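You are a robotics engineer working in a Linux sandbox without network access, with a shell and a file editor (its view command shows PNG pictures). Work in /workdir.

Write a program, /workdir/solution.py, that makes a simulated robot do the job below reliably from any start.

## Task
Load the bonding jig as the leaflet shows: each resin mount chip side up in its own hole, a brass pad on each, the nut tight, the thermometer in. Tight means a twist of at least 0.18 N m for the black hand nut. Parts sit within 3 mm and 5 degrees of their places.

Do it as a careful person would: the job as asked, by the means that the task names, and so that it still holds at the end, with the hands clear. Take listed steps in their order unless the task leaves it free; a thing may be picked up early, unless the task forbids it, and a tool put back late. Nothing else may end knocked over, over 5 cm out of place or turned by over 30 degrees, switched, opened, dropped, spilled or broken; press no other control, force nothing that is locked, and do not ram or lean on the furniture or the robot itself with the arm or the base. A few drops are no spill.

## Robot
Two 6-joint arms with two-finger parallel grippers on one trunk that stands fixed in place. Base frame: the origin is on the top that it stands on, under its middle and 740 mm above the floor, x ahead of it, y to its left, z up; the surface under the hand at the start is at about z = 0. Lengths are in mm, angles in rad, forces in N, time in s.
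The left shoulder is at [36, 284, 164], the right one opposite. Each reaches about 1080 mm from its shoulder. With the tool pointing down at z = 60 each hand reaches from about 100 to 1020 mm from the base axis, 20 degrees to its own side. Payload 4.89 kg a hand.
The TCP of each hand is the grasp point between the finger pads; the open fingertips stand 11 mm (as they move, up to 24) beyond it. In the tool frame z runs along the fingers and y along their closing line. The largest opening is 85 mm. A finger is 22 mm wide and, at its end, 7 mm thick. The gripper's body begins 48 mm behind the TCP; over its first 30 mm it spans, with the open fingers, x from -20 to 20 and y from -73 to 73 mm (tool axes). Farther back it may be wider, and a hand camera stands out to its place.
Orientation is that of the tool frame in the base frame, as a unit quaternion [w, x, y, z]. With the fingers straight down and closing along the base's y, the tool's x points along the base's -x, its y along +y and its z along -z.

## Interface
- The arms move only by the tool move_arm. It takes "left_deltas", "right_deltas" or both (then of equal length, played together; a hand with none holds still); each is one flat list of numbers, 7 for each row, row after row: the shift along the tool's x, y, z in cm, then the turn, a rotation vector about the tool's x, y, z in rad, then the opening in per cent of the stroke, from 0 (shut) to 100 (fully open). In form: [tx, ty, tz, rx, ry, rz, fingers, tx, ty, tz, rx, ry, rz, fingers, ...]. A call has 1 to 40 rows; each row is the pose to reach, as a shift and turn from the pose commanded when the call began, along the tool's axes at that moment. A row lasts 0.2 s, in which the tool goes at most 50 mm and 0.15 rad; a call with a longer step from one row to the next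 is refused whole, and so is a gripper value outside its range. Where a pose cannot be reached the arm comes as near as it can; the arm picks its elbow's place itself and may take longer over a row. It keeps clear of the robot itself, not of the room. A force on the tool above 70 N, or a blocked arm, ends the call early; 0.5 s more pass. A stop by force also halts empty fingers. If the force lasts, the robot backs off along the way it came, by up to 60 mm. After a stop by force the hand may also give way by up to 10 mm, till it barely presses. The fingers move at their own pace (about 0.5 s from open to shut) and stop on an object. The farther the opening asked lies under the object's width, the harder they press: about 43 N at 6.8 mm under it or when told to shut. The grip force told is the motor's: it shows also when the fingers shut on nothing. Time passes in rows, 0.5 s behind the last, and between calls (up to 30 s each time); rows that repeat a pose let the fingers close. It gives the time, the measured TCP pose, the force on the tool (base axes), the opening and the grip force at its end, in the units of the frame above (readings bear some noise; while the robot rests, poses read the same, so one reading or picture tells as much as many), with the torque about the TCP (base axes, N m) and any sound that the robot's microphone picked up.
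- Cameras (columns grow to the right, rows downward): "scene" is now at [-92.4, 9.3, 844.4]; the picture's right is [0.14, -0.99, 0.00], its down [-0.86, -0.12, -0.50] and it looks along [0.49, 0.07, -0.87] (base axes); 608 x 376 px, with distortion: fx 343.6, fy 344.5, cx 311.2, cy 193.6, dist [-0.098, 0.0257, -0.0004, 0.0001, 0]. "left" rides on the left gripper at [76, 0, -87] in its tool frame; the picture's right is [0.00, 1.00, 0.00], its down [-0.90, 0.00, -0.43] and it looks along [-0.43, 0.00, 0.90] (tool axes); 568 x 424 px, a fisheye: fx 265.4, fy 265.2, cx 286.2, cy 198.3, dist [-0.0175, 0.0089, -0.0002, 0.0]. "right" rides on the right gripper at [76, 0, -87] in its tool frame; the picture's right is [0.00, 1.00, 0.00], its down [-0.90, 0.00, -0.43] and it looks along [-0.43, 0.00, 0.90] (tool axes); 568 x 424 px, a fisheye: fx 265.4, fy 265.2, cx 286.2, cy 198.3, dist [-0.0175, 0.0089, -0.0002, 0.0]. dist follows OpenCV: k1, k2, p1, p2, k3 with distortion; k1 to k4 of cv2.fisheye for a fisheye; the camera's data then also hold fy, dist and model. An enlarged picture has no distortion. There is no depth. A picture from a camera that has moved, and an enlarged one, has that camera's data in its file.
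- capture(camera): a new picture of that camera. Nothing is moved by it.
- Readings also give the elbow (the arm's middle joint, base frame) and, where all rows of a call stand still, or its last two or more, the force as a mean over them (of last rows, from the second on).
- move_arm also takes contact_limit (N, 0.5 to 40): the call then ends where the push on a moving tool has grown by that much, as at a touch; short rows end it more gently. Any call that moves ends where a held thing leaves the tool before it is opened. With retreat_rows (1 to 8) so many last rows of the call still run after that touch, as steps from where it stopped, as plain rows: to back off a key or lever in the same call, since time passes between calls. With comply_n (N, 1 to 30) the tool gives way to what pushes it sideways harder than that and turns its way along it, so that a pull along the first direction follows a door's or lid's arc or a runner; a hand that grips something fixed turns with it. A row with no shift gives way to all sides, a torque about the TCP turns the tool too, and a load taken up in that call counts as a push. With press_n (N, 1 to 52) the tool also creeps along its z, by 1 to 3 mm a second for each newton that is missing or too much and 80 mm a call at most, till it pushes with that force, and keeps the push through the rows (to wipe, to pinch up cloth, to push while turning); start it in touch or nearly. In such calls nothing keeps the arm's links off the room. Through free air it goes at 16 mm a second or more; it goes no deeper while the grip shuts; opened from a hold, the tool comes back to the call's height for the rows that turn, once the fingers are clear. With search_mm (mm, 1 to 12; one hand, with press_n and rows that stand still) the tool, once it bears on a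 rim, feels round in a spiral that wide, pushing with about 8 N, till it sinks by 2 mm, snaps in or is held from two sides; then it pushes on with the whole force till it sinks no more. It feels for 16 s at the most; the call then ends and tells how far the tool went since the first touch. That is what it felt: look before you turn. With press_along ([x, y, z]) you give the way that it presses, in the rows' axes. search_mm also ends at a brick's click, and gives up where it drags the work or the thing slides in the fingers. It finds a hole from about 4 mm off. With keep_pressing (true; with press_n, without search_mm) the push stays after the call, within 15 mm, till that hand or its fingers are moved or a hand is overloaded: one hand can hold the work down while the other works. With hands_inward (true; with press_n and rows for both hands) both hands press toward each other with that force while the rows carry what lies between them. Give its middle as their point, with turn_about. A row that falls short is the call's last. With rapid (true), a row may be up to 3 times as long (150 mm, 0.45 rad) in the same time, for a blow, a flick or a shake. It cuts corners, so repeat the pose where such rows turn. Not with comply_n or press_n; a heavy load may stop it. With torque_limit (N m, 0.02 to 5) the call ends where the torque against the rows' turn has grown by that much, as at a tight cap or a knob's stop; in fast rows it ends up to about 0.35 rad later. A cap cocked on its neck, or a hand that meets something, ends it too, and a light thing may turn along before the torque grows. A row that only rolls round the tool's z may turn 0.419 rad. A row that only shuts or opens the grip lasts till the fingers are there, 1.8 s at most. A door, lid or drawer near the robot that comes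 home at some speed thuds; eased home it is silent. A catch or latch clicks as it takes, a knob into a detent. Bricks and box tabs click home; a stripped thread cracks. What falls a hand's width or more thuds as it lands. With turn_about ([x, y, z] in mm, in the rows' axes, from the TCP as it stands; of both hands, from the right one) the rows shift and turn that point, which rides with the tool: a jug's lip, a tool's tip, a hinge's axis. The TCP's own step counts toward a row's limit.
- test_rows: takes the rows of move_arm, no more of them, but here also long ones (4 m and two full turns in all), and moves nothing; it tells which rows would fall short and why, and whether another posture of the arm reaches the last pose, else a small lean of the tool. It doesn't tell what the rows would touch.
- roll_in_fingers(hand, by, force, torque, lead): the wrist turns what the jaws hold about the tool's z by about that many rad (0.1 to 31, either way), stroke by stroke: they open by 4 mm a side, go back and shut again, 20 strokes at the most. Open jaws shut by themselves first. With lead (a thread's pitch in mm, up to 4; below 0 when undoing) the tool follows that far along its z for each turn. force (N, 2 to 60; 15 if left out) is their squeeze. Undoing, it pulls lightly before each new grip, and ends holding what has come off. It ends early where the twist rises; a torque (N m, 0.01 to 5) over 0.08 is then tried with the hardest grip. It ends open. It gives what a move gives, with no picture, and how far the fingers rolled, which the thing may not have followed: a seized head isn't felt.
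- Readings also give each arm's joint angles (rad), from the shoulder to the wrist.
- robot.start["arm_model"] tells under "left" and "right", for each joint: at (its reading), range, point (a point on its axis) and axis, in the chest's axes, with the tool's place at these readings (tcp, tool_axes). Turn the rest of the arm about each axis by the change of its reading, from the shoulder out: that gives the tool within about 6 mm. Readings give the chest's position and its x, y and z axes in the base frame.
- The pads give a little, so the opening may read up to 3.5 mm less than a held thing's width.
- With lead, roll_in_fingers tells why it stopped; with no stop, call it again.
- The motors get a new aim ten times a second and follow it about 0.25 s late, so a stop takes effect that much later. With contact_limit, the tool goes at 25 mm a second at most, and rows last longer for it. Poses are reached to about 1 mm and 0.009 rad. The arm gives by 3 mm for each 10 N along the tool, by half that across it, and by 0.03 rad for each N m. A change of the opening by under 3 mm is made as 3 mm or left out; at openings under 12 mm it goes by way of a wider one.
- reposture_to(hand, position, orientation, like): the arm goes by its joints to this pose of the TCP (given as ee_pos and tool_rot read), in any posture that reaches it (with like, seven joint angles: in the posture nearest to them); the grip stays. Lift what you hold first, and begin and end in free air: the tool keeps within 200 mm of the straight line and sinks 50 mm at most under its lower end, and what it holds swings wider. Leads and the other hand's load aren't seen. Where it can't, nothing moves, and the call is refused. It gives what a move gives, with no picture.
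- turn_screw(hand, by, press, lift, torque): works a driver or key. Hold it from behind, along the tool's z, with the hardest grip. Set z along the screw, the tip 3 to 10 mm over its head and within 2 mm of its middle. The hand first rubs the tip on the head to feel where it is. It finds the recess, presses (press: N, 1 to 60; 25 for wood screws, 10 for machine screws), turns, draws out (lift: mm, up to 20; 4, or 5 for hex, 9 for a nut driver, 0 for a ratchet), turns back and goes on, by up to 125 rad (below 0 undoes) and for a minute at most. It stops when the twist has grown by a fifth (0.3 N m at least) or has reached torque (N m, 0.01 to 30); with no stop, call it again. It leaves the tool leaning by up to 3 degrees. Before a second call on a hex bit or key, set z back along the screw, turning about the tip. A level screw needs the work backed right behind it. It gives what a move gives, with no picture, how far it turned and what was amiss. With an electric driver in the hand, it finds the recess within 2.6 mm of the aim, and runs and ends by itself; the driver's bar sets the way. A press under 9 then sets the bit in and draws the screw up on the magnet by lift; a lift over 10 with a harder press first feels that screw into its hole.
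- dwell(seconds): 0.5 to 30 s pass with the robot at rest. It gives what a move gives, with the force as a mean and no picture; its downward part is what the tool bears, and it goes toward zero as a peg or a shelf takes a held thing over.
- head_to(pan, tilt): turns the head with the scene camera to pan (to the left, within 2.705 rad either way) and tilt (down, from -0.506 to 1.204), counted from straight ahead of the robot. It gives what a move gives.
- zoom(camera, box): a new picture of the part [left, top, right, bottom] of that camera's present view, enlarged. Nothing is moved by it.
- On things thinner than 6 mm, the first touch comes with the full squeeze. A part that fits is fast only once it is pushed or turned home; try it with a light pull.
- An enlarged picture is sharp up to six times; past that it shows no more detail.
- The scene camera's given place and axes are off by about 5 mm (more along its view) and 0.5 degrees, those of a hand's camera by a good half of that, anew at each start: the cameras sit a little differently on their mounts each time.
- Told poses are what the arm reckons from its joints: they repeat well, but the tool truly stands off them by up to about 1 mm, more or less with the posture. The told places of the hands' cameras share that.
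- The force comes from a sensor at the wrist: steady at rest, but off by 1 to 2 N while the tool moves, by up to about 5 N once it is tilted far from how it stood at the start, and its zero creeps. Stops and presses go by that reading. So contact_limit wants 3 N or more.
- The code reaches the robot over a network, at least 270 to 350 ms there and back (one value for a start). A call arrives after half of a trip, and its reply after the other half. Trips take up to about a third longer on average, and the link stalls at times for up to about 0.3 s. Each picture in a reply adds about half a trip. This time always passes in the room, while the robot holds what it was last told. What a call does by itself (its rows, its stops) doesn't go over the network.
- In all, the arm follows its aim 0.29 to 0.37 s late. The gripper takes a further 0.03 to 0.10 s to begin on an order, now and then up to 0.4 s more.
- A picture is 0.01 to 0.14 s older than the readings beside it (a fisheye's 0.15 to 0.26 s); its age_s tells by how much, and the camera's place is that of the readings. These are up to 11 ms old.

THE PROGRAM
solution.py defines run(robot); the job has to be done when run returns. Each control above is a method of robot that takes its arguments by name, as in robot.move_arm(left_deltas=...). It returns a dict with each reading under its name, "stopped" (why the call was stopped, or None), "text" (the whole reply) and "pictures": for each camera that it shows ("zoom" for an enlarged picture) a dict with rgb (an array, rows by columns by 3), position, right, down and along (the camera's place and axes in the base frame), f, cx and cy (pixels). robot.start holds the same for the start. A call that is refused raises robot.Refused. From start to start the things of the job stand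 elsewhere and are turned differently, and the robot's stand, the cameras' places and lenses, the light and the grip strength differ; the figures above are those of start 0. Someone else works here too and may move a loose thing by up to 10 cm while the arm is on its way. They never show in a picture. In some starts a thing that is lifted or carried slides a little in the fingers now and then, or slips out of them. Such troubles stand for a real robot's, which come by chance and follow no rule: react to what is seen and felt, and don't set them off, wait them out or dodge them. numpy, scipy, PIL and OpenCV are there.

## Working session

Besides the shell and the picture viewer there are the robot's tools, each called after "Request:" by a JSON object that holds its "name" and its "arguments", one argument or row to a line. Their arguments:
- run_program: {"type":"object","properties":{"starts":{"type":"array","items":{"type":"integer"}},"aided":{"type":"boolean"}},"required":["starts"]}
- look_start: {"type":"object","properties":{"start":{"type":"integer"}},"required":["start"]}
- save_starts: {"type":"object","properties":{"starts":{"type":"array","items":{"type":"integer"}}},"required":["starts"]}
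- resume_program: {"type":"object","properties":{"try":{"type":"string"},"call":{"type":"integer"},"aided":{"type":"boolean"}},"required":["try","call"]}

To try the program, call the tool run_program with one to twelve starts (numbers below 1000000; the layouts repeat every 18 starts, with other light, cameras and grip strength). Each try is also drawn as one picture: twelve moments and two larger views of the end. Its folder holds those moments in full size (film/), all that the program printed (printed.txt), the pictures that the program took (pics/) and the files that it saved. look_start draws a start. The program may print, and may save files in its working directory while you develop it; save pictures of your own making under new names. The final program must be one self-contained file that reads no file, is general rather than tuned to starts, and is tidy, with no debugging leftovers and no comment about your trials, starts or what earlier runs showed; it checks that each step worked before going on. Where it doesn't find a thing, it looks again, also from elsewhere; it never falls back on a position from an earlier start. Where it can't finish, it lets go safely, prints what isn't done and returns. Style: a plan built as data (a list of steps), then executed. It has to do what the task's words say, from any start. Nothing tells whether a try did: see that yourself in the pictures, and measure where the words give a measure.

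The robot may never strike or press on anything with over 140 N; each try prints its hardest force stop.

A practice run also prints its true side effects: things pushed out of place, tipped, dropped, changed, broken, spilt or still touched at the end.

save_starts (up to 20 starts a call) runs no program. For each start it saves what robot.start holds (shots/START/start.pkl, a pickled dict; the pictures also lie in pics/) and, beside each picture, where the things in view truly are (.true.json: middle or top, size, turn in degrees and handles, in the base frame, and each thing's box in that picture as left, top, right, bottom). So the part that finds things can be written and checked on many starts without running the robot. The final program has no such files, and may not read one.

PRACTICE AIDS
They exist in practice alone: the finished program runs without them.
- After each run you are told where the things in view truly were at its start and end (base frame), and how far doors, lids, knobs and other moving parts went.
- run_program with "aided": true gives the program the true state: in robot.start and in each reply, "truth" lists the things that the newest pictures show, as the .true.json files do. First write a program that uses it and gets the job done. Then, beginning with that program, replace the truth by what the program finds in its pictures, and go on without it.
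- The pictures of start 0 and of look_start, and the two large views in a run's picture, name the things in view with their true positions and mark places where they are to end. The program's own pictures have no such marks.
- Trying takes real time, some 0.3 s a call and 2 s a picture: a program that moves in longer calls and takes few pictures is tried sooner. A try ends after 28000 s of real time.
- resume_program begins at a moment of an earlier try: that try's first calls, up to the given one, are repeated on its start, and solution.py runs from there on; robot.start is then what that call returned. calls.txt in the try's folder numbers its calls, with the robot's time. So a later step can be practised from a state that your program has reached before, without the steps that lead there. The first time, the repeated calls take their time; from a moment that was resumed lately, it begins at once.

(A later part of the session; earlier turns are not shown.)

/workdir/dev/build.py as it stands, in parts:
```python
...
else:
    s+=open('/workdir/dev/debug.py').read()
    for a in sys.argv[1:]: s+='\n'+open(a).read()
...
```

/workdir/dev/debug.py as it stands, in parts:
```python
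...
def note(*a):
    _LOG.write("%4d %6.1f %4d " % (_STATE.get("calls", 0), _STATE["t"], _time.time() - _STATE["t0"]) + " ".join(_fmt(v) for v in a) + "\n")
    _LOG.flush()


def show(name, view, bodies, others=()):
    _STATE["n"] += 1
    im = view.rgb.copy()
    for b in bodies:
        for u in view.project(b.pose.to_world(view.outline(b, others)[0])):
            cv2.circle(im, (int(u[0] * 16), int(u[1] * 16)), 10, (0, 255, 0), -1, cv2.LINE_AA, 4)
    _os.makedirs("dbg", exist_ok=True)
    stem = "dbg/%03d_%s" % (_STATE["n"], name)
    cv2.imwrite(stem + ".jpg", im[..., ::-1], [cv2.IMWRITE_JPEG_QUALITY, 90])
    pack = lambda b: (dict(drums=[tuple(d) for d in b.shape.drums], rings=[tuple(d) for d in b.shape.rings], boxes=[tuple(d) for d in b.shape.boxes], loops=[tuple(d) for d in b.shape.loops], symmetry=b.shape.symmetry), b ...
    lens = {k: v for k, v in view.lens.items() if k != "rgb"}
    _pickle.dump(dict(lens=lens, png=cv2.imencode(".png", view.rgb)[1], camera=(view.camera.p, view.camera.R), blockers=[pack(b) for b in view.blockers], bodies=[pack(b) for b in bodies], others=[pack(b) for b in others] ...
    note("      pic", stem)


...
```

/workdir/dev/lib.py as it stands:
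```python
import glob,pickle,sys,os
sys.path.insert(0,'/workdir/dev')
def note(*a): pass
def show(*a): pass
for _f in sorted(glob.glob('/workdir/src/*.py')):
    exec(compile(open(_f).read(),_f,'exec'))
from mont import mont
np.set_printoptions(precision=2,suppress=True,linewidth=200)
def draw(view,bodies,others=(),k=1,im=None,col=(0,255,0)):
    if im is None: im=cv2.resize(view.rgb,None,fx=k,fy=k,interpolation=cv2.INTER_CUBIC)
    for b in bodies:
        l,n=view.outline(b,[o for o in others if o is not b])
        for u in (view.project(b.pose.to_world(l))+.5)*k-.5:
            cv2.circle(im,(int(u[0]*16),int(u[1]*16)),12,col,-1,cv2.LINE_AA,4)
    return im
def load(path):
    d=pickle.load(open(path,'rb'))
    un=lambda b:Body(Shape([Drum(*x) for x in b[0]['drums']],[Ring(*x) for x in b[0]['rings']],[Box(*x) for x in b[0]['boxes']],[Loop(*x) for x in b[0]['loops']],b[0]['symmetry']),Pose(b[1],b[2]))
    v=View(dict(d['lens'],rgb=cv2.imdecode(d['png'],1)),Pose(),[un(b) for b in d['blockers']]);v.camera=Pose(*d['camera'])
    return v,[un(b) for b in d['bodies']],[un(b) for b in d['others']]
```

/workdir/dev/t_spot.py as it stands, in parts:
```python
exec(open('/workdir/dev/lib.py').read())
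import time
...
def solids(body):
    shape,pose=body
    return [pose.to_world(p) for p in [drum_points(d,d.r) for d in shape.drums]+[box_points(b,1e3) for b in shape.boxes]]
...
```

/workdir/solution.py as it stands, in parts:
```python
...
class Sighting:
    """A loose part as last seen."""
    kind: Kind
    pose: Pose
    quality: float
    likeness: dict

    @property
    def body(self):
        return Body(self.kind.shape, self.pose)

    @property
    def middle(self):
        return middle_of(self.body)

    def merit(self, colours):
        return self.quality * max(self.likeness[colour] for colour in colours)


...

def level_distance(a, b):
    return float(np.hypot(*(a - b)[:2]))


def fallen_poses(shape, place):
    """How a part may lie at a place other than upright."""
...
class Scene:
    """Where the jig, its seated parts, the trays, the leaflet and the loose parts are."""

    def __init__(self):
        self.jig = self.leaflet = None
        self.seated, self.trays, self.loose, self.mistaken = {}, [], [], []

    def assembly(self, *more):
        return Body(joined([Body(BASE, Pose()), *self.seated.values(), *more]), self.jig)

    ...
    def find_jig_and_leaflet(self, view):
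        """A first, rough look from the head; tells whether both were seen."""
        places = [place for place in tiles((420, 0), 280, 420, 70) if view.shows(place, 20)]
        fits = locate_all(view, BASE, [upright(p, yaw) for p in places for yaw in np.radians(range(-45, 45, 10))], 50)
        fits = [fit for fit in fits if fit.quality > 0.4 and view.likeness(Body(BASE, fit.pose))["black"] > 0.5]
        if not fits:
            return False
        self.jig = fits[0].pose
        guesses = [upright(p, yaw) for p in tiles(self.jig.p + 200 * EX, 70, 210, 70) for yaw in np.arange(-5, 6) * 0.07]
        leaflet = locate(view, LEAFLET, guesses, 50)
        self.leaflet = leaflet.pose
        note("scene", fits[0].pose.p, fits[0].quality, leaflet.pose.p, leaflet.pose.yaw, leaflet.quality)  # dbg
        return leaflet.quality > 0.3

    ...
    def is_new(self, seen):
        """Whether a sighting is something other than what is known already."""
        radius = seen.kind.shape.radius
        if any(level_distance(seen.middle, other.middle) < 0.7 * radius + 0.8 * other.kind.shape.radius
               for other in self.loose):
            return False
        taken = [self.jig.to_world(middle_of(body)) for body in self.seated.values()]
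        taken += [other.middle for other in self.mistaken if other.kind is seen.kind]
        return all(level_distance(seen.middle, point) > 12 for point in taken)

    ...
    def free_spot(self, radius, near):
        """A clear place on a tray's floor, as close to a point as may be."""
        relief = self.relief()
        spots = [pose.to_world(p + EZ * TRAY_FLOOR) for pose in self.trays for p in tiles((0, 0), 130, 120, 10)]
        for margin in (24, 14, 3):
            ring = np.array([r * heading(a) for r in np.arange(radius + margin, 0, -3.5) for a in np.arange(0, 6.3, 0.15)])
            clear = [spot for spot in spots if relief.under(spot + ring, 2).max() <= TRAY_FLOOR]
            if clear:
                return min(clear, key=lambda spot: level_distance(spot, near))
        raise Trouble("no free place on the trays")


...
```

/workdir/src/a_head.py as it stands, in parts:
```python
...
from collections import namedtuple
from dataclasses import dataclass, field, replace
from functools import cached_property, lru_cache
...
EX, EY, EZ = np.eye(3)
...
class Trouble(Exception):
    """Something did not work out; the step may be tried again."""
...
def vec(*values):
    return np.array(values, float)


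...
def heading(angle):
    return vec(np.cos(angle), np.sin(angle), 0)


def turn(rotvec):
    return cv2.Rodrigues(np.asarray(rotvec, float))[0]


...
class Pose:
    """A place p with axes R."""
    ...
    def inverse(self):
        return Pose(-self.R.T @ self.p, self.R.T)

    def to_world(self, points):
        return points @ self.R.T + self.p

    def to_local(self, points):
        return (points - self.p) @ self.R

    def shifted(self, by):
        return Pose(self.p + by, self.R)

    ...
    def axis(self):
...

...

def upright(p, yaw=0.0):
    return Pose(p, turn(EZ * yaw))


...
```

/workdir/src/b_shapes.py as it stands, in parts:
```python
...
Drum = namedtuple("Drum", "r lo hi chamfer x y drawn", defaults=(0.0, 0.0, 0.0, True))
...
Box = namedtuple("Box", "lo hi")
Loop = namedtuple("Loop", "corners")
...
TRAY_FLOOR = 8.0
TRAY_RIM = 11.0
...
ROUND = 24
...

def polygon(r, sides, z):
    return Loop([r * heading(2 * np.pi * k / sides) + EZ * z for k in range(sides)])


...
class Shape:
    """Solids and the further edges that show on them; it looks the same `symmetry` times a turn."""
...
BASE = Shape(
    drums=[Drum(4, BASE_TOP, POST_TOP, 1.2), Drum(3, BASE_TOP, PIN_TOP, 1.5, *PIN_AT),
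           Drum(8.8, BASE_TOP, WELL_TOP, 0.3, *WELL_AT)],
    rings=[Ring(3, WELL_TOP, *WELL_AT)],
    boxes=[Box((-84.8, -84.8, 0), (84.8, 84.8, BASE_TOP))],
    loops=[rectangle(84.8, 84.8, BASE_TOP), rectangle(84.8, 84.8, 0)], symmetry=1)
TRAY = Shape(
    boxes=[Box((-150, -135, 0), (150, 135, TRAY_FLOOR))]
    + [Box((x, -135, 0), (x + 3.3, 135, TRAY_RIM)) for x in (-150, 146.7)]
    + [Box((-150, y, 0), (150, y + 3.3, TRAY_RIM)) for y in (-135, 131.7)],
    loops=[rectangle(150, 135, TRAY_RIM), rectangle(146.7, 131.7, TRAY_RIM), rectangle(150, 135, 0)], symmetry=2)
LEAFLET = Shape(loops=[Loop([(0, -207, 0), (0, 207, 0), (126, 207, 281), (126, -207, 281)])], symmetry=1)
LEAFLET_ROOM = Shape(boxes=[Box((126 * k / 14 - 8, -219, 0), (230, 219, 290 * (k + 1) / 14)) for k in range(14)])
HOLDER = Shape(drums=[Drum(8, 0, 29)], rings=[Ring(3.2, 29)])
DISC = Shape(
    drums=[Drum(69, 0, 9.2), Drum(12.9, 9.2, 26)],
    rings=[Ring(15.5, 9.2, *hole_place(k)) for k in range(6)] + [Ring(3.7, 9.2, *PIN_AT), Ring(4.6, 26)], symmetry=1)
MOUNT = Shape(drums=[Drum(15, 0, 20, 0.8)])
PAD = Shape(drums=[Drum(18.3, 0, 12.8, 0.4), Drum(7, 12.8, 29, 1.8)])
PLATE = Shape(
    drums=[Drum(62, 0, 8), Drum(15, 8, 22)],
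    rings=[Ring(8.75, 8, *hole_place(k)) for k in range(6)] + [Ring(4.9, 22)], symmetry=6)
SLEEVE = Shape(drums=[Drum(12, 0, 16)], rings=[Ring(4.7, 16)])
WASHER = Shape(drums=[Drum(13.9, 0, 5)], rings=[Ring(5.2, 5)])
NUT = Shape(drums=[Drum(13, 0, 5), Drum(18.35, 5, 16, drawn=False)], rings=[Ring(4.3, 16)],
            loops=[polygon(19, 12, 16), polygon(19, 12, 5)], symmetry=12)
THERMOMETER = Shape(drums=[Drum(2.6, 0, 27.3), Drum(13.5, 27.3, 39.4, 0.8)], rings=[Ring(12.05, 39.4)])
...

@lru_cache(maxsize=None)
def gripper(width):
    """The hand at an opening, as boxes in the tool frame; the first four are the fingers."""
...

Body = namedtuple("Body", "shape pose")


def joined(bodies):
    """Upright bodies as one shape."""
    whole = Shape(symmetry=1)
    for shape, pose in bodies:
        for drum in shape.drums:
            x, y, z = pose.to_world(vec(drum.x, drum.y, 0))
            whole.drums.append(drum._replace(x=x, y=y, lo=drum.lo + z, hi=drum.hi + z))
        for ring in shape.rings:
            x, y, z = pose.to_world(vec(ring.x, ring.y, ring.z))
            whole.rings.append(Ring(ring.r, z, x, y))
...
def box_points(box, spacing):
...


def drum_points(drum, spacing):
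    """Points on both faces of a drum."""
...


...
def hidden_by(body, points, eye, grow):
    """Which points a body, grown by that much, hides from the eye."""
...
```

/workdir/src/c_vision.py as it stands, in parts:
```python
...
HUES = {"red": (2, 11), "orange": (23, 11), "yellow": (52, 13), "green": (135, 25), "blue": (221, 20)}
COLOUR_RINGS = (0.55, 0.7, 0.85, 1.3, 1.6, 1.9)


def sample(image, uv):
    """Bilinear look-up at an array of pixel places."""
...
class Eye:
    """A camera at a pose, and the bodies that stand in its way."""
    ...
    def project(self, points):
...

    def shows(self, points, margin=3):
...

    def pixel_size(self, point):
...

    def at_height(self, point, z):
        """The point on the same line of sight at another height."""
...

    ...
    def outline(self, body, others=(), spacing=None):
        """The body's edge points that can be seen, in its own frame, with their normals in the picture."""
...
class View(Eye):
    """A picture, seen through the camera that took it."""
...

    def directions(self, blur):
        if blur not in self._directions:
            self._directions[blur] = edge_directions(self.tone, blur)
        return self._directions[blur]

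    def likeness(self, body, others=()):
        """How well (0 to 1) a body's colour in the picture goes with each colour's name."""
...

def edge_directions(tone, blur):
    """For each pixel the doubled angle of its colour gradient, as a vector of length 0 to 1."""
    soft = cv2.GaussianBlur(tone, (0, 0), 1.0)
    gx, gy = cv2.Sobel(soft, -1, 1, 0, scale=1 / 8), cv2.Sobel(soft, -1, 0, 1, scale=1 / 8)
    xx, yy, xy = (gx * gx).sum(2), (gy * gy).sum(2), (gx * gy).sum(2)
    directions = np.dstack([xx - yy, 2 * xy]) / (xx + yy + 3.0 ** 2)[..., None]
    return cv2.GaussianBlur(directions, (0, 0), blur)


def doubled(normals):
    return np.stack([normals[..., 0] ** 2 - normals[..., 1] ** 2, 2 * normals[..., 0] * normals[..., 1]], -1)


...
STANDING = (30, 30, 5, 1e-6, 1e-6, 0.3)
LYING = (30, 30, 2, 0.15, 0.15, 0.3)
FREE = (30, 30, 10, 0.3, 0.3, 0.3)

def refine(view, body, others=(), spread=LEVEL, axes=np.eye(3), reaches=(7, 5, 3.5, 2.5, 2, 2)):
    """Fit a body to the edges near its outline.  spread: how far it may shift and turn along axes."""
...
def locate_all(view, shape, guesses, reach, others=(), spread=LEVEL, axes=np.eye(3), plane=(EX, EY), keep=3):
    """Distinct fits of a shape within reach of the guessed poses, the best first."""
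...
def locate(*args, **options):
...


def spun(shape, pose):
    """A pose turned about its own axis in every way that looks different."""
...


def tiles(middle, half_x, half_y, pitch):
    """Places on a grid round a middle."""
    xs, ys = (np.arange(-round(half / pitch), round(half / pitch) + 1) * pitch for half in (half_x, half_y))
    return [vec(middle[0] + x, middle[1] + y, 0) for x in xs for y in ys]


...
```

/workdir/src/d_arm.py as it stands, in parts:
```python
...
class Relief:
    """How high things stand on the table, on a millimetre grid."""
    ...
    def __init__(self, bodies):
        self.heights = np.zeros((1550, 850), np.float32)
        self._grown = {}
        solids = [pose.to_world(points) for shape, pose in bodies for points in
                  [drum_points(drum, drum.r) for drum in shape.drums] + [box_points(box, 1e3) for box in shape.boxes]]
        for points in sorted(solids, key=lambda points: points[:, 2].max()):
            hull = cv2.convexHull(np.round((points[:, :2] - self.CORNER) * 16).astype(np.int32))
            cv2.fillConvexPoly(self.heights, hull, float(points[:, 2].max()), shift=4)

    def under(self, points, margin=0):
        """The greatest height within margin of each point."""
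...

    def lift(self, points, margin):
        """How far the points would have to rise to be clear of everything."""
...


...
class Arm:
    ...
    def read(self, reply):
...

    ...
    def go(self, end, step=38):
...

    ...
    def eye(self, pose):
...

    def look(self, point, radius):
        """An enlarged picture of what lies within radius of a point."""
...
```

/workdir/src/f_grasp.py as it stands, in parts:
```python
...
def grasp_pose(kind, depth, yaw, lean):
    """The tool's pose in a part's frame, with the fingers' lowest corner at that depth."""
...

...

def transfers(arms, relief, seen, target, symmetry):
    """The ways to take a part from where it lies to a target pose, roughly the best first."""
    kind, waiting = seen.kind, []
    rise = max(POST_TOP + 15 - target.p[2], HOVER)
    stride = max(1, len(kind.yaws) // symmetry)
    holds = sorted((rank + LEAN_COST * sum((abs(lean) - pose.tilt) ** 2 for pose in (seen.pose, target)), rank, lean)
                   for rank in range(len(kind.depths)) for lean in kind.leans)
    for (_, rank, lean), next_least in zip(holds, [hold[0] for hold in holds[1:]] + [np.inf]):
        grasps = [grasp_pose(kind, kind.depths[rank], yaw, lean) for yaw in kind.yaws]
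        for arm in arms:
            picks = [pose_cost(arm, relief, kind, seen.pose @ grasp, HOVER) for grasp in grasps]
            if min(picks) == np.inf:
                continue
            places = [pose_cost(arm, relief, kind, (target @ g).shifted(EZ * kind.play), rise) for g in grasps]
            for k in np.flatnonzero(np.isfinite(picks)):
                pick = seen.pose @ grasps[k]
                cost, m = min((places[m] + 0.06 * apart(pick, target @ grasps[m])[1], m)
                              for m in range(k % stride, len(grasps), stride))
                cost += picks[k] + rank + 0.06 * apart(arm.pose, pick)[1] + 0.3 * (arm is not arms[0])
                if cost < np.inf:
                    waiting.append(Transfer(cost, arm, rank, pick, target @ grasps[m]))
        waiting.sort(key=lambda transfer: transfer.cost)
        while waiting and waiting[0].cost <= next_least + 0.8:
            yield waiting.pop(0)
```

View /tmp/m.png

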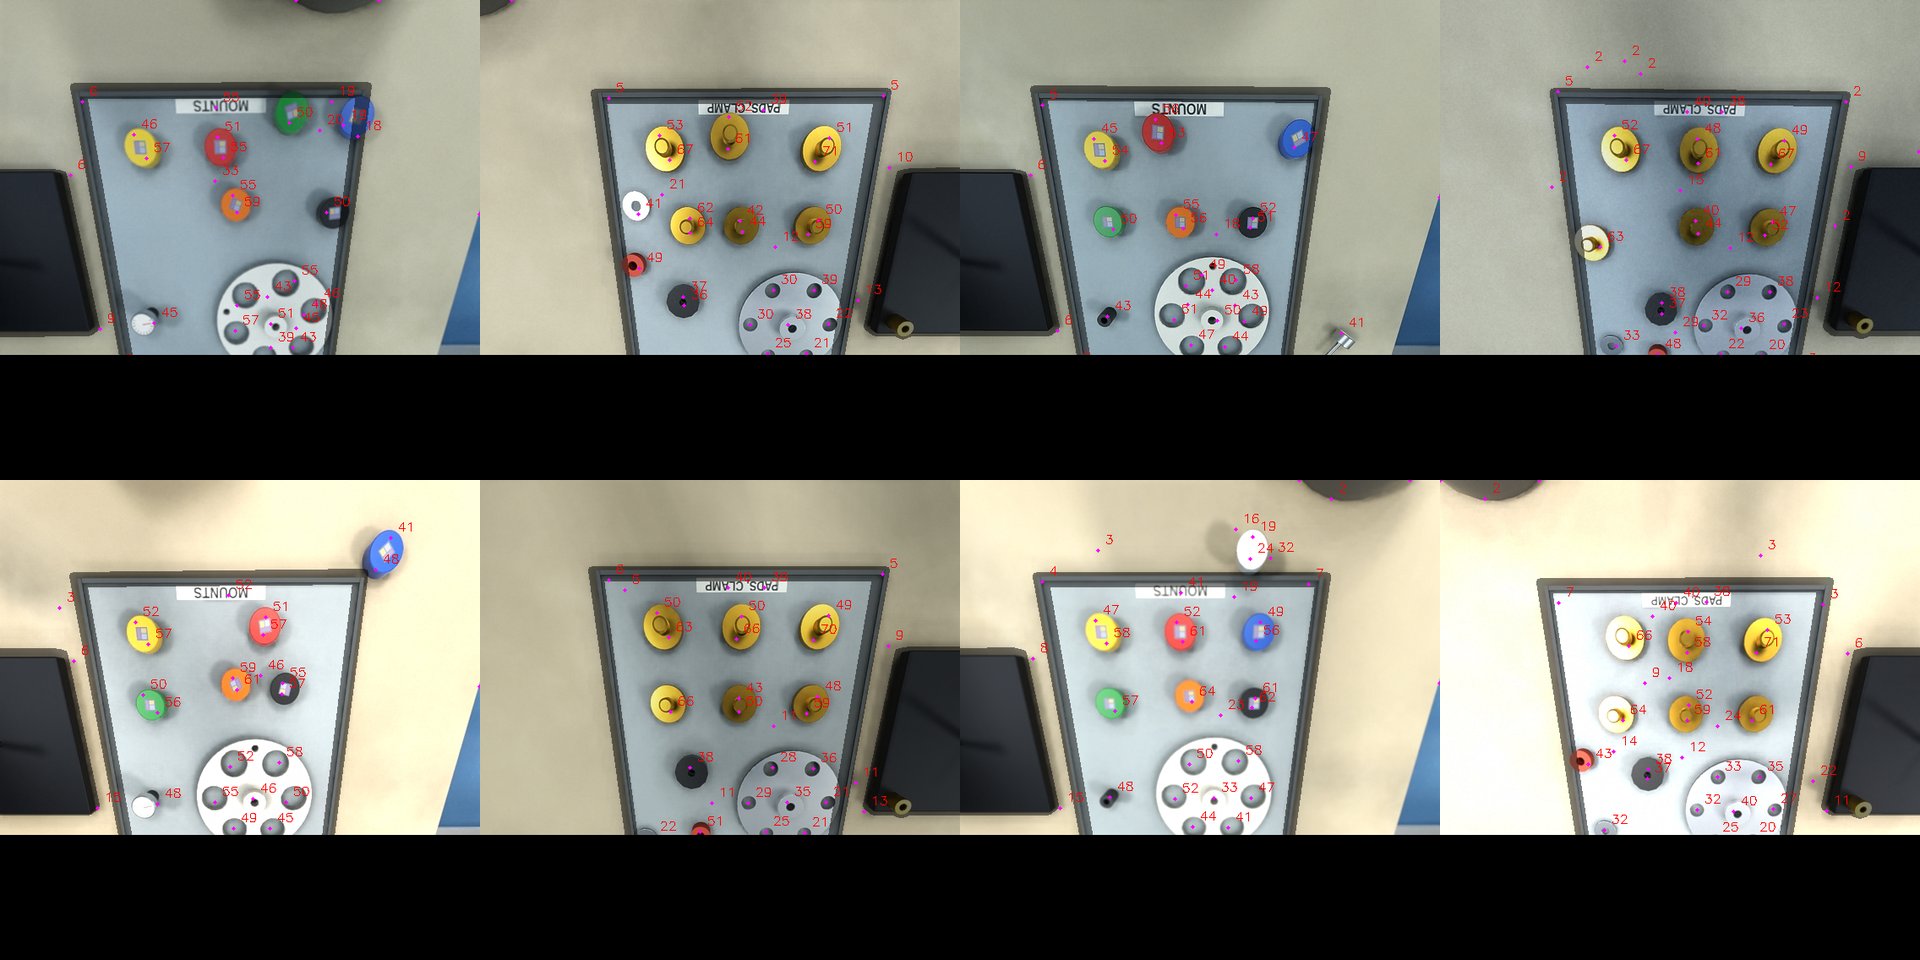

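```bash
cd /workdir && python - <<'E'
# ---- shapes
p='src/b_shapes.py';s=open(p).read()
s=s.replace('''def polygon(r, sides, z):
    return Loop([r * heading(2 * np.pi * k / sides) + EZ * z for k in range(sides)])''','''def polygon(r, sides, z):
    return Loop([r * heading(2 * np.pi * (k + 0.5) / sides) + EZ * z for k in range(sides)])''')
s=s.replace('''TRAY = Shape(
    boxes=[Box((-150, -135, 0), (150, 135, TRAY_FLOOR))]
    + [Box((x, -135, 0), (x + 3.3, 135, TRAY_RIM)) for x in (-150, 146.7)]
    + [Box((-150, y, 0), (150, y + 3.3, TRAY_RIM)) for y in (-135, 131.7)],
''','''RIM = Shape(boxes=[Box((x, -135, 0), (x + 3.3, 135, TRAY_RIM)) for x in (-150, 146.7)]
            + [Box((-150, y, 0), (150, y + 3.3, TRAY_RIM)) for y in (-135, 131.7)])
TRAY = Shape(
    boxes=[Box((-150, -135, 0), (150, 135, TRAY_FLOOR)), *RIM.boxes],
''')
s=s.replace('''Body = namedtuple("Body", "shape pose")

''','''Body = namedtuple("Body", "shape pose")


def middle_of(body):
    return body.pose.to_world(EZ * body.shape.height / 2)


def flipped(body):
    """The pose in which a body takes up the same room the other way up."""
    return body.pose @ Pose(EZ * body.shape.height, turn(EY * np.pi))

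''')
s=s.replace('''@lru_cache(maxsize=None)
def part_points(shape):''','''def solids(bodies):
    """The corner points of each convex piece of some bodies."""
    return [pose.to_world(points) for shape, pose in bodies for points in
            [drum_points(drum, drum.r) for drum in shape.drums] + [box_points(box, 1e3) for box in shape.boxes]]


@lru_cache(maxsize=None)
def part_points(shape):''')
open(p,'w').write(s)

p='src/a_head.py';s=open(p).read()
s=s.replace("from dataclasses import dataclass, field, replace","from dataclasses import dataclass, field")
s=s.replace('''def upright(p''','''def level_distance(a, b):
    return float(np.hypot(*(a - b)[:2]))


def upright(p''')
open(p,'w').write(s)

p='src/d_arm.py';s=open(p).read()
s=s.replace('''        solids = [pose.to_world(points) for shape, pose in bodies for points in
                  [drum_points(drum, drum.r) for drum in shape.drums] + [box_points(box, 1e3) for box in shape.boxes]]
        for points in sorted(solids, key''','''        for points in sorted(solids(bodies), key''')
open(p,'w').write(s)

# ---- vision
p='src/c_vision.py';s=open(p).read()
s=s.replace('''    def directions(self, blur):
        if blur not in self._directions:
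            self._directions[blur] = edge_directions(self.tone, blur)
        return self._directions[blur]
''','''    def shrunk(self, pixel, point):
        """The same view with pixels that span that much at a point."""
        side = int(self.size[0] * min(1, self.pixel_size(point) / pixel))
        scale = side / self.size[0]
        picture = dict(self.lens, rgb=cv2.resize(self.rgb, None, fx=scale, fy=scale, interpolation=cv2.INTER_AREA))
        picture.update({key: self.lens[key] * scale for key in ("f", "fy") if key in self.lens})
        picture.update({key: (self.lens[key] + 0.5) * scale - 0.5 for key in ("cx", "cy")})
        return View(picture, self.told.inverse() @ self.camera, self.blockers)

    @cached_property
    def edges(self):
        """For each pixel the doubled angle of its colour gradient, as a vector of length 0 to 1."""
        gx, gy = cv2.Sobel(self.soft, -1, 1, 0, scale=1 / 8), cv2.Sobel(self.soft, -1, 0, 1, scale=1 / 8)
        xx, yy, xy = (gx * gx).sum(2), (gy * gy).sum(2), (gx * gy).sum(2)
        return np.dstack([xx - yy, 2 * xy]) / (xx + yy + 3.0 ** 2)[..., None]

    def directions(self, blur):
        if blur not in self._directions:
            self._directions[blur] = cv2.GaussianBlur(self.edges, (0, 0), blur)
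        return self._directions[blur]

    def covered_by(self, bodies):
        """The pixels in which some bodies show, with a small margin."""
        mask = np.zeros(self.rgb.shape[:2], np.uint8)
        for points in solids(bodies):
            if self.camera.to_local(points)[:, 2].min() > 10:
                cv2.fillConvexPoly(mask, cv2.convexHull(self.project(points).round().astype(np.int32)), 1)
        return cv2.dilate(mask, cv2.getStructuringElement(cv2.MORPH_ELLIPSE, (9, 9))) > 0

    def clutter(self, points, known):
        """How many edges that run all ways (0 to 1) lie round each point, other than on known bodies."""
        strength = np.linalg.norm(self.edges, axis=2) * ~self.covered_by(known + self.blockers)
        blur = 12 / self.pixel_size(points.mean(0))
        every_way = cv2.GaussianBlur(strength ** 2, (0, 0), blur)
        one_way = np.linalg.norm(cv2.GaussianBlur(self.edges * strength[..., None], (0, 0), blur), axis=2)
        return sample(every_way - one_way, self.project(points))[:, 0]

    def chip_shows(self, mount):
        """Whether the top face of a mount at a pose bears a chip."""
        ways = np.array([heading(a) for a in np.arange(24) * np.pi / 12])
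        tones = sample(self.soft, self.project(mount.to_world(CHIP_RADII[:, None, None] * ways + EZ * MOUNT.height)))
        contrast = np.median(np.linalg.norm(tones[2:] - tones[:-2], axis=2).max(0))
        note("chip", contrast)  # dbg
        return contrast > 14
''')
a=s.index('def edge_directions(');b=s.index('def doubled(')
s=s[:a]+s[b:]
s=s.replace("COLOUR_RINGS = (0.55, 0.7, 0.85, 1.3, 1.6, 1.9)\n","COLOUR_RINGS = (0.55, 0.7, 0.85, 1.3, 1.6, 1.9)\nCHIP_RADII = np.arange(2.0, 11.0)\n")
s=s.replace('''    return [vec(middle[0] + x, middle[1] + y, 0) for x in xs for y in ys]''','''    return np.stack(np.meshgrid(middle[0] + xs, middle[1] + ys, [0.0]), -1).reshape(-1, 3)''')
s=s.replace('''LYING = (30, 30, 2, 0.15, 0.15, 0.3)
''','')
open(p,'w').write(s)
E
cat > src/e_scene.py <<'E'


# ---------------------------------------------------------------------------------------------
# What is known about the table

LEANS = (0, 0.2, -0.2, 0.4, -0.4, 0.55, -0.55, 0.7, -0.7, 0.8, -0.8)
HALF_OVER, RIGHT_OVER = (30, 60, 90), (30, 60, 90, 120, 150, 180)


@dataclass(eq=False)
class Kind:
    """A sort of part.

    tilts: how it may lie other than upright, in degrees.  width: across the grip.
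    depths: how low on it the fingertips may go, the best first.
    play: how far above its seat it may be let go.  sides: from how many it can be gripped.
    """
    shape: Shape
    colours: tuple
    tilts: tuple = ()
    width: float = 0.0
    depths: tuple = ()
    play: float = 0.0
    sides: int = ROUND

    @cached_property
    def attitudes(self):
        counts = [max(1, round(15 * np.sin(np.radians(tilt)) ** 0.6)) for tilt in self.tilts]
        return [tipped(2 * np.pi * k / count, np.radians(tilt))
                for tilt, count in zip(self.tilts, counts) for k in range(count)]


def tipped(yaw, tilt):
    """Axes whose z is tipped toward heading(yaw), with y level."""
    return turn(EZ * yaw) @ turn(EY * tilt)


DISCS = Kind(DISC, ("pale",), (12, 28), 25.8, (10.8,))
PLATES = Kind(PLATE, ("pale",), (12, 28), 30, (9.6,))
MOUNTS = Kind(MOUNT, ("blue", "orange", "green", "yellow", "black", "red"), HALF_OVER, 30, (8, 12), play=2.5)
PADS = Kind(PAD, ("brass",), RIGHT_OVER, 14, (14.4,))
SLEEVES = Kind(SLEEVE, ("red",), HALF_OVER, 24, (3, 8))
WASHERS = Kind(WASHER, ("pale",), (30,), 27.8, (0.9, 3.4))
NUTS = Kind(NUT, ("black",), RIGHT_OVER, 36.7, (3.5, 8), sides=NUT.symmetry)
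THERMOMETERS = Kind(THERMOMETER, ("pale",), RIGHT_OVER, 27, (22, 25, 27.5, 30))
HOLDERS = Kind(HOLDER, ("black",))
LARGE_KINDS = (DISCS, PLATES)
SMALL_KINDS = (MOUNTS, PADS, SLEEVES, WASHERS, NUTS, THERMOMETERS, HOLDERS)
KINDS = LARGE_KINDS + SMALL_KINDS  # dbg
SURVEY_REACH = 235


@dataclass(eq=False)
class Sighting:
    """A loose part as last seen."""
    kind: Kind
    pose: Pose
    quality: float
    likeness: dict

    @property
    def body(self):
        return Body(self.kind.shape, self.pose)

    @property
    def middle(self):
        return middle_of(self.body)

    @property
    def colour(self):
        return max(self.kind.colours, key=self.likeness.get)

    @property
    def merit(self):
        return self.quality * (0.75 + 0.25 * self.likeness[self.colour]) - 0.04 * (self.pose.tilt > 0.3)


def resting(shape, axes, place):
    """The pose with these axes whose middle is over a place and whose lowest point is level with it."""
    middle = axes[:, 2] * shape.height / 2
    return Pose(place - middle * (1, 1, 0) - EZ * (part_points(shape) @ axes[2]).min(), axes)


class Scene:
    """Where the jig, its seated parts, the trays, the leaflet and the loose parts are."""

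    def __init__(self):
        self.jig = self.leaflet = None
        self.seated, self.trays, self.loose = {}, [], []

    def assembly(self):
        return Body(joined([Body(BASE, Pose()), *self.seated.values()]), self.jig)

    def fixtures(self):
        return [self.assembly(), Body(LEAFLET_ROOM, self.leaflet)] + [Body(TRAY, pose) for pose in self.trays]

    def relief(self, without=None):
        return Relief(self.fixtures() + [seen.body for seen in self.loose if seen is not without])

    def neighbours(self, point):
        """The bodies that may hide what lies at a point."""
        bodies = [seen.body for seen in self.loose] + [self.assembly()]
        return [body for body in bodies if level_distance(body.pose.p, point) < 70 + body.shape.radius]

    def sighting(self, kind, colour):
        fitting = [seen for seen in self.loose if seen.kind is kind and seen.colour == colour]
        return min(fitting, key=lambda seen: level_distance(seen.middle, self.jig.p) + 1e3 * max(0, 0.55 - seen.merit),
                   default=None)

    def find_jig_and_leaflet(self, view):
        """A first, rough look from the head; tells whether both were seen."""
        places = [place for place in tiles((420, 0), 280, 420, 70) if view.shows(place, 20)]
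        fits = locate_all(view, BASE, [upright(p, yaw) for p in places for yaw in np.radians(range(-45, 45, 10))], 50)
        fits = [fit for fit in fits if fit.quality > 0.4 and view.likeness(Body(BASE, fit.pose))["black"] > 0.5]
        if not fits:
            return False
        self.jig = fits[0].pose
        places = tiles(self.jig.p + 200 * EX, 70, 210, 70)
        leaflet = locate(view, LEAFLET, [upright(p, yaw) for p in places for yaw in np.arange(-5, 6) * 0.07], 50)
        self.leaflet = leaflet.pose
        note("scene", fits[0].pose.p, fits[0].quality, leaflet.pose.p, leaflet.pose.yaw, leaflet.quality)  # dbg
        return leaflet.quality > 0.3

    def find_tray(self, view, middle):
        guesses = [upright(p, yaw) for p in tiles(middle, 90, 90, 90) for yaw in np.arange(-6, 7) * 0.05]
        tray = locate(view, TRAY, guesses, 65)
        if tray.quality > 0.45 and tray.count > 100:
            self.trays = [pose for pose in self.trays if level_distance(pose.p, tray.pose.p) > 200] + [tray.pose]

    def survey(self, look, middle, on_jig):
        """Note the tray and the loose parts round a point.  look(point, radius) gives a View."""
        def in_sight(points):
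            hidden = np.any([hidden_by(body, points, wide.camera.p, 5) for body in wide.blockers], axis=0)
            return wide.shows(points, 15) & (np.abs(points - middle)[:, :2].max(1) < SURVEY_REACH) & ~hidden

        def places(pitch):
            points = tiles(middle, SURVEY_REACH, SURVEY_REACH, pitch)
            points[:, 2] = ground.under(points)
            return points[(points[:, 2] < 100) & in_sight(points)]

        wide = look(middle, SURVEY_REACH)
        self.find_tray(wide, middle)
        self.loose = [seen for seen in self.loose if not in_sight(seen.middle[None])[0]]
        ground = Relief(self.fixtures())
        for kind in LARGE_KINDS:
            shape = kind.shape
            if all(body.shape is not shape for body in [*self.seated.values(), *(seen.body for seen in self.loose)]):
                guesses = [upright(p) for p in places(1.2 * shape.radius)]
                for fit in locate_all(wide, shape, guesses, 0.87 * shape.radius, spread=FREE, keep=2):
                    spot = middle_of(Body(shape, fit.pose))
                    if fit.quality > 0.33 and self.identify(look(spot, shape.radius + 40), spot, [kind]):
                        break
        known = [Body(RIM, pose) for pose in self.trays] + self.fixtures()[on_jig:2]
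        spots = places(4) + 10 * EZ
        for _ in range(36):
            clutter = wide.clutter(spots, known + [seen.body for seen in self.loose])
            spot = spots[clutter.argmax()]
            if clutter.max() < 0.13:
                break
            note("spot", spot, clutter.max())  # dbg
            if not self.identify(look(spot, 55), spot, SMALL_KINDS):
                known.append(Body(MOUNT, Pose(spot - 10 * EZ)))
        show("survey", wide, [seen.body for seen in self.loose] + [Body(TRAY, t) for t in self.trays])  # dbg

    def identify(self, view, spot, kinds):
        """Add the likeliest new part near a spot, whichever way it lies; tells whether there was one."""
        coarse, others, ground = view.shrunk(0.7, spot), self.neighbours(spot), Relief(self.fixtures())
        floor = vec(*spot[:2], ground.under(spot))
        found = []
        for kind in kinds:
            for attitudes in filter(None, ([np.eye(3)], kind.attitudes)):
                guesses = [Body(kind.shape, resting(kind.shape, axes, floor)) for axes in attitudes]
                guesses = [body.pose.shifted(view.at_height(spot, middle_of(body)[2]) - middle_of(body))
                           for body in guesses]
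                fit = locate(coarse, kind.shape, guesses, 24, others, FREE)
                if fit.quality > 0.33:
                    found.append(self.measure(view, kind, fit.pose, others, ground))
        note("   identify", [(KINDS.index(s.kind), round(np.degrees(s.pose.tilt)), round(s.merit, 2)) for s in sorted(found, key=lambda s: -s.merit)[:4]])  # dbg
        seen = max(filter(self.is_new, found), key=lambda seen: seen.merit, default=None)
        show("identify", view, [seen.body] if seen else [], others, spot=spot, floor=floor)  # dbg
        if seen and seen.merit > 0.42:
            self.loose.append(seen)
        return seen in self.loose

    @staticmethod
    def measure(view, kind, guess, others, ground, reach=2):
        """A part's exact pose near a guess, standing level if that fits about as well."""
        shape = kind.shape
        fit = locate(view, shape, spun(shape, guess), reach, others, FREE)
        sunk = ground.lift(fit.pose.to_world(part_points(shape)), 0)
        floor = ground.under(fit.pose.p)
        if fit.pose.tilt < 0.15 and abs(fit.pose.p[2] - floor) < 12:
            level = refine(view, Body(shape, upright(view.at_height(fit.pose.p, floor), fit.pose.yaw)), others)
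            if level.quality > fit.quality - 0.1:
                fit, sunk = level, 0
        pose = fit.pose
        if kind is MOUNTS:
            if pose.axis @ (view.camera.p - middle_of(Body(shape, pose))) < 0:
                pose = flipped(Body(shape, pose))
            pose = pose if view.chip_shows(pose) else flipped(Body(shape, pose))
        elif kind in (SLEEVES, WASHERS) and pose.tilt > np.pi / 2:
            pose = flipped(Body(shape, pose))
        if shape.symmetry == ROUND and 0.3 < pose.tilt < 2.8:
            pose = Pose(pose.p, tipped(np.arctan2(pose.axis[1], pose.axis[0]), pose.tilt))
        quality = fit.quality - 0.012 * max(0, abs(sunk) - 6)
        if not fit.count:
            return Sighting(kind, pose, 0.0, dict.fromkeys(kind.colours, 0.0))
        whole = len(Eye(view.lens, view.camera).outline(Body(shape, fit.pose))[0])
        quality *= min(1.0, 0.4 + fit.count / whole)
        return Sighting(kind, pose, quality, view.likeness(Body(shape, fit.pose), others))

    def is_new(self, seen):
        """Whether a sighting is something other than what is known already."""
        bodies = [other.body for other in self.loose if {other.kind, seen.kind} != {HOLDERS, THERMOMETERS}]
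        bodies += [Body(shape, self.jig @ pose) for shape, pose in self.seated.values() if shape is seen.kind.shape]
        return all(np.linalg.norm(seen.middle - middle_of(body)) > 0.9 * min(seen.kind.shape.radius, body.shape.radius)
                   for body in bodies)

    def examine(self, view, seen):
        """Measure a part again, closely; tells whether it is still there."""
        self.loose.remove(seen)
        others = self.neighbours(seen.middle)
        again = self.measure(view, seen.kind, seen.pose, others, Relief(self.fixtures()), reach=14)
        note("examine", again.pose.p, again.pose.p - seen.pose.p, np.degrees(again.pose.tilt), again.quality, again.colour)  # dbg
        show("examine", view, [again.body], others)  # dbg
        if again.quality < 0.42 or again.likeness[seen.colour] < 0.3 * again.likeness[again.colour]:
            return False
        seen.pose = again.pose
        self.loose.append(seen)
        return True

    def free_spot(self, radius, near):
        """A clear place on a tray's floor, as close to a point as may be."""
        relief = self.relief()
        spots = [pose.to_world(p + EZ * TRAY_FLOOR) for pose in self.trays for p in tiles((0, 0), 130, 120, 10)]
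        for margin in (24, 14, 3):
            area = drum_points(Drum(radius + margin, 0, 0), 3.5)
            clear = [spot for spot in spots if relief.under(spot + area, 2).max() <= TRAY_FLOOR]
            if clear:
                return min(clear, key=lambda spot: level_distance(spot, near))
        raise Trouble("no free place on the trays")
E
python - <<'E'
p='/workdir/src/f_grasp.py';s=open(p).read()
s=s.replace('def transfers(arms, relief, seen, target, symmetry):','def transfers(arms, relief, seen, target, symmetry, leans):')
s=s.replace("stride = max(1, len(kind.yaws) // symmetry)","stride = max(1, kind.sides // symmetry)")
s=s.replace("for lean in kind.leans)","for lean in leans)")
s=s.replace("grasp_pose(kind, kind.depths[rank], yaw, lean) for yaw in kind.yaws]","grasp_pose(kind, kind.depths[rank], 2 * np.pi * k / kind.sides, lean) for k in range(kind.sides)]")
open(p,'w').write(s)
p='/workdir/dev/debug.py';s=open(p).read()
s=s.replace("def show(name, view, bodies, others=()):","def show(name, view, bodies, others=(), **more):")
s=s.replace("others=[pack(b) for b in others])","others=[pack(b) for b in others], more=more)")
open(p,'w').write(s)
p='/workdir/dev/lib.py';s=open(p).read()
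s=s.replace("def show(*a): pass","def show(*a,**k): pass")
open(p,'w').write(s)
E
```

```text
(no output)
```

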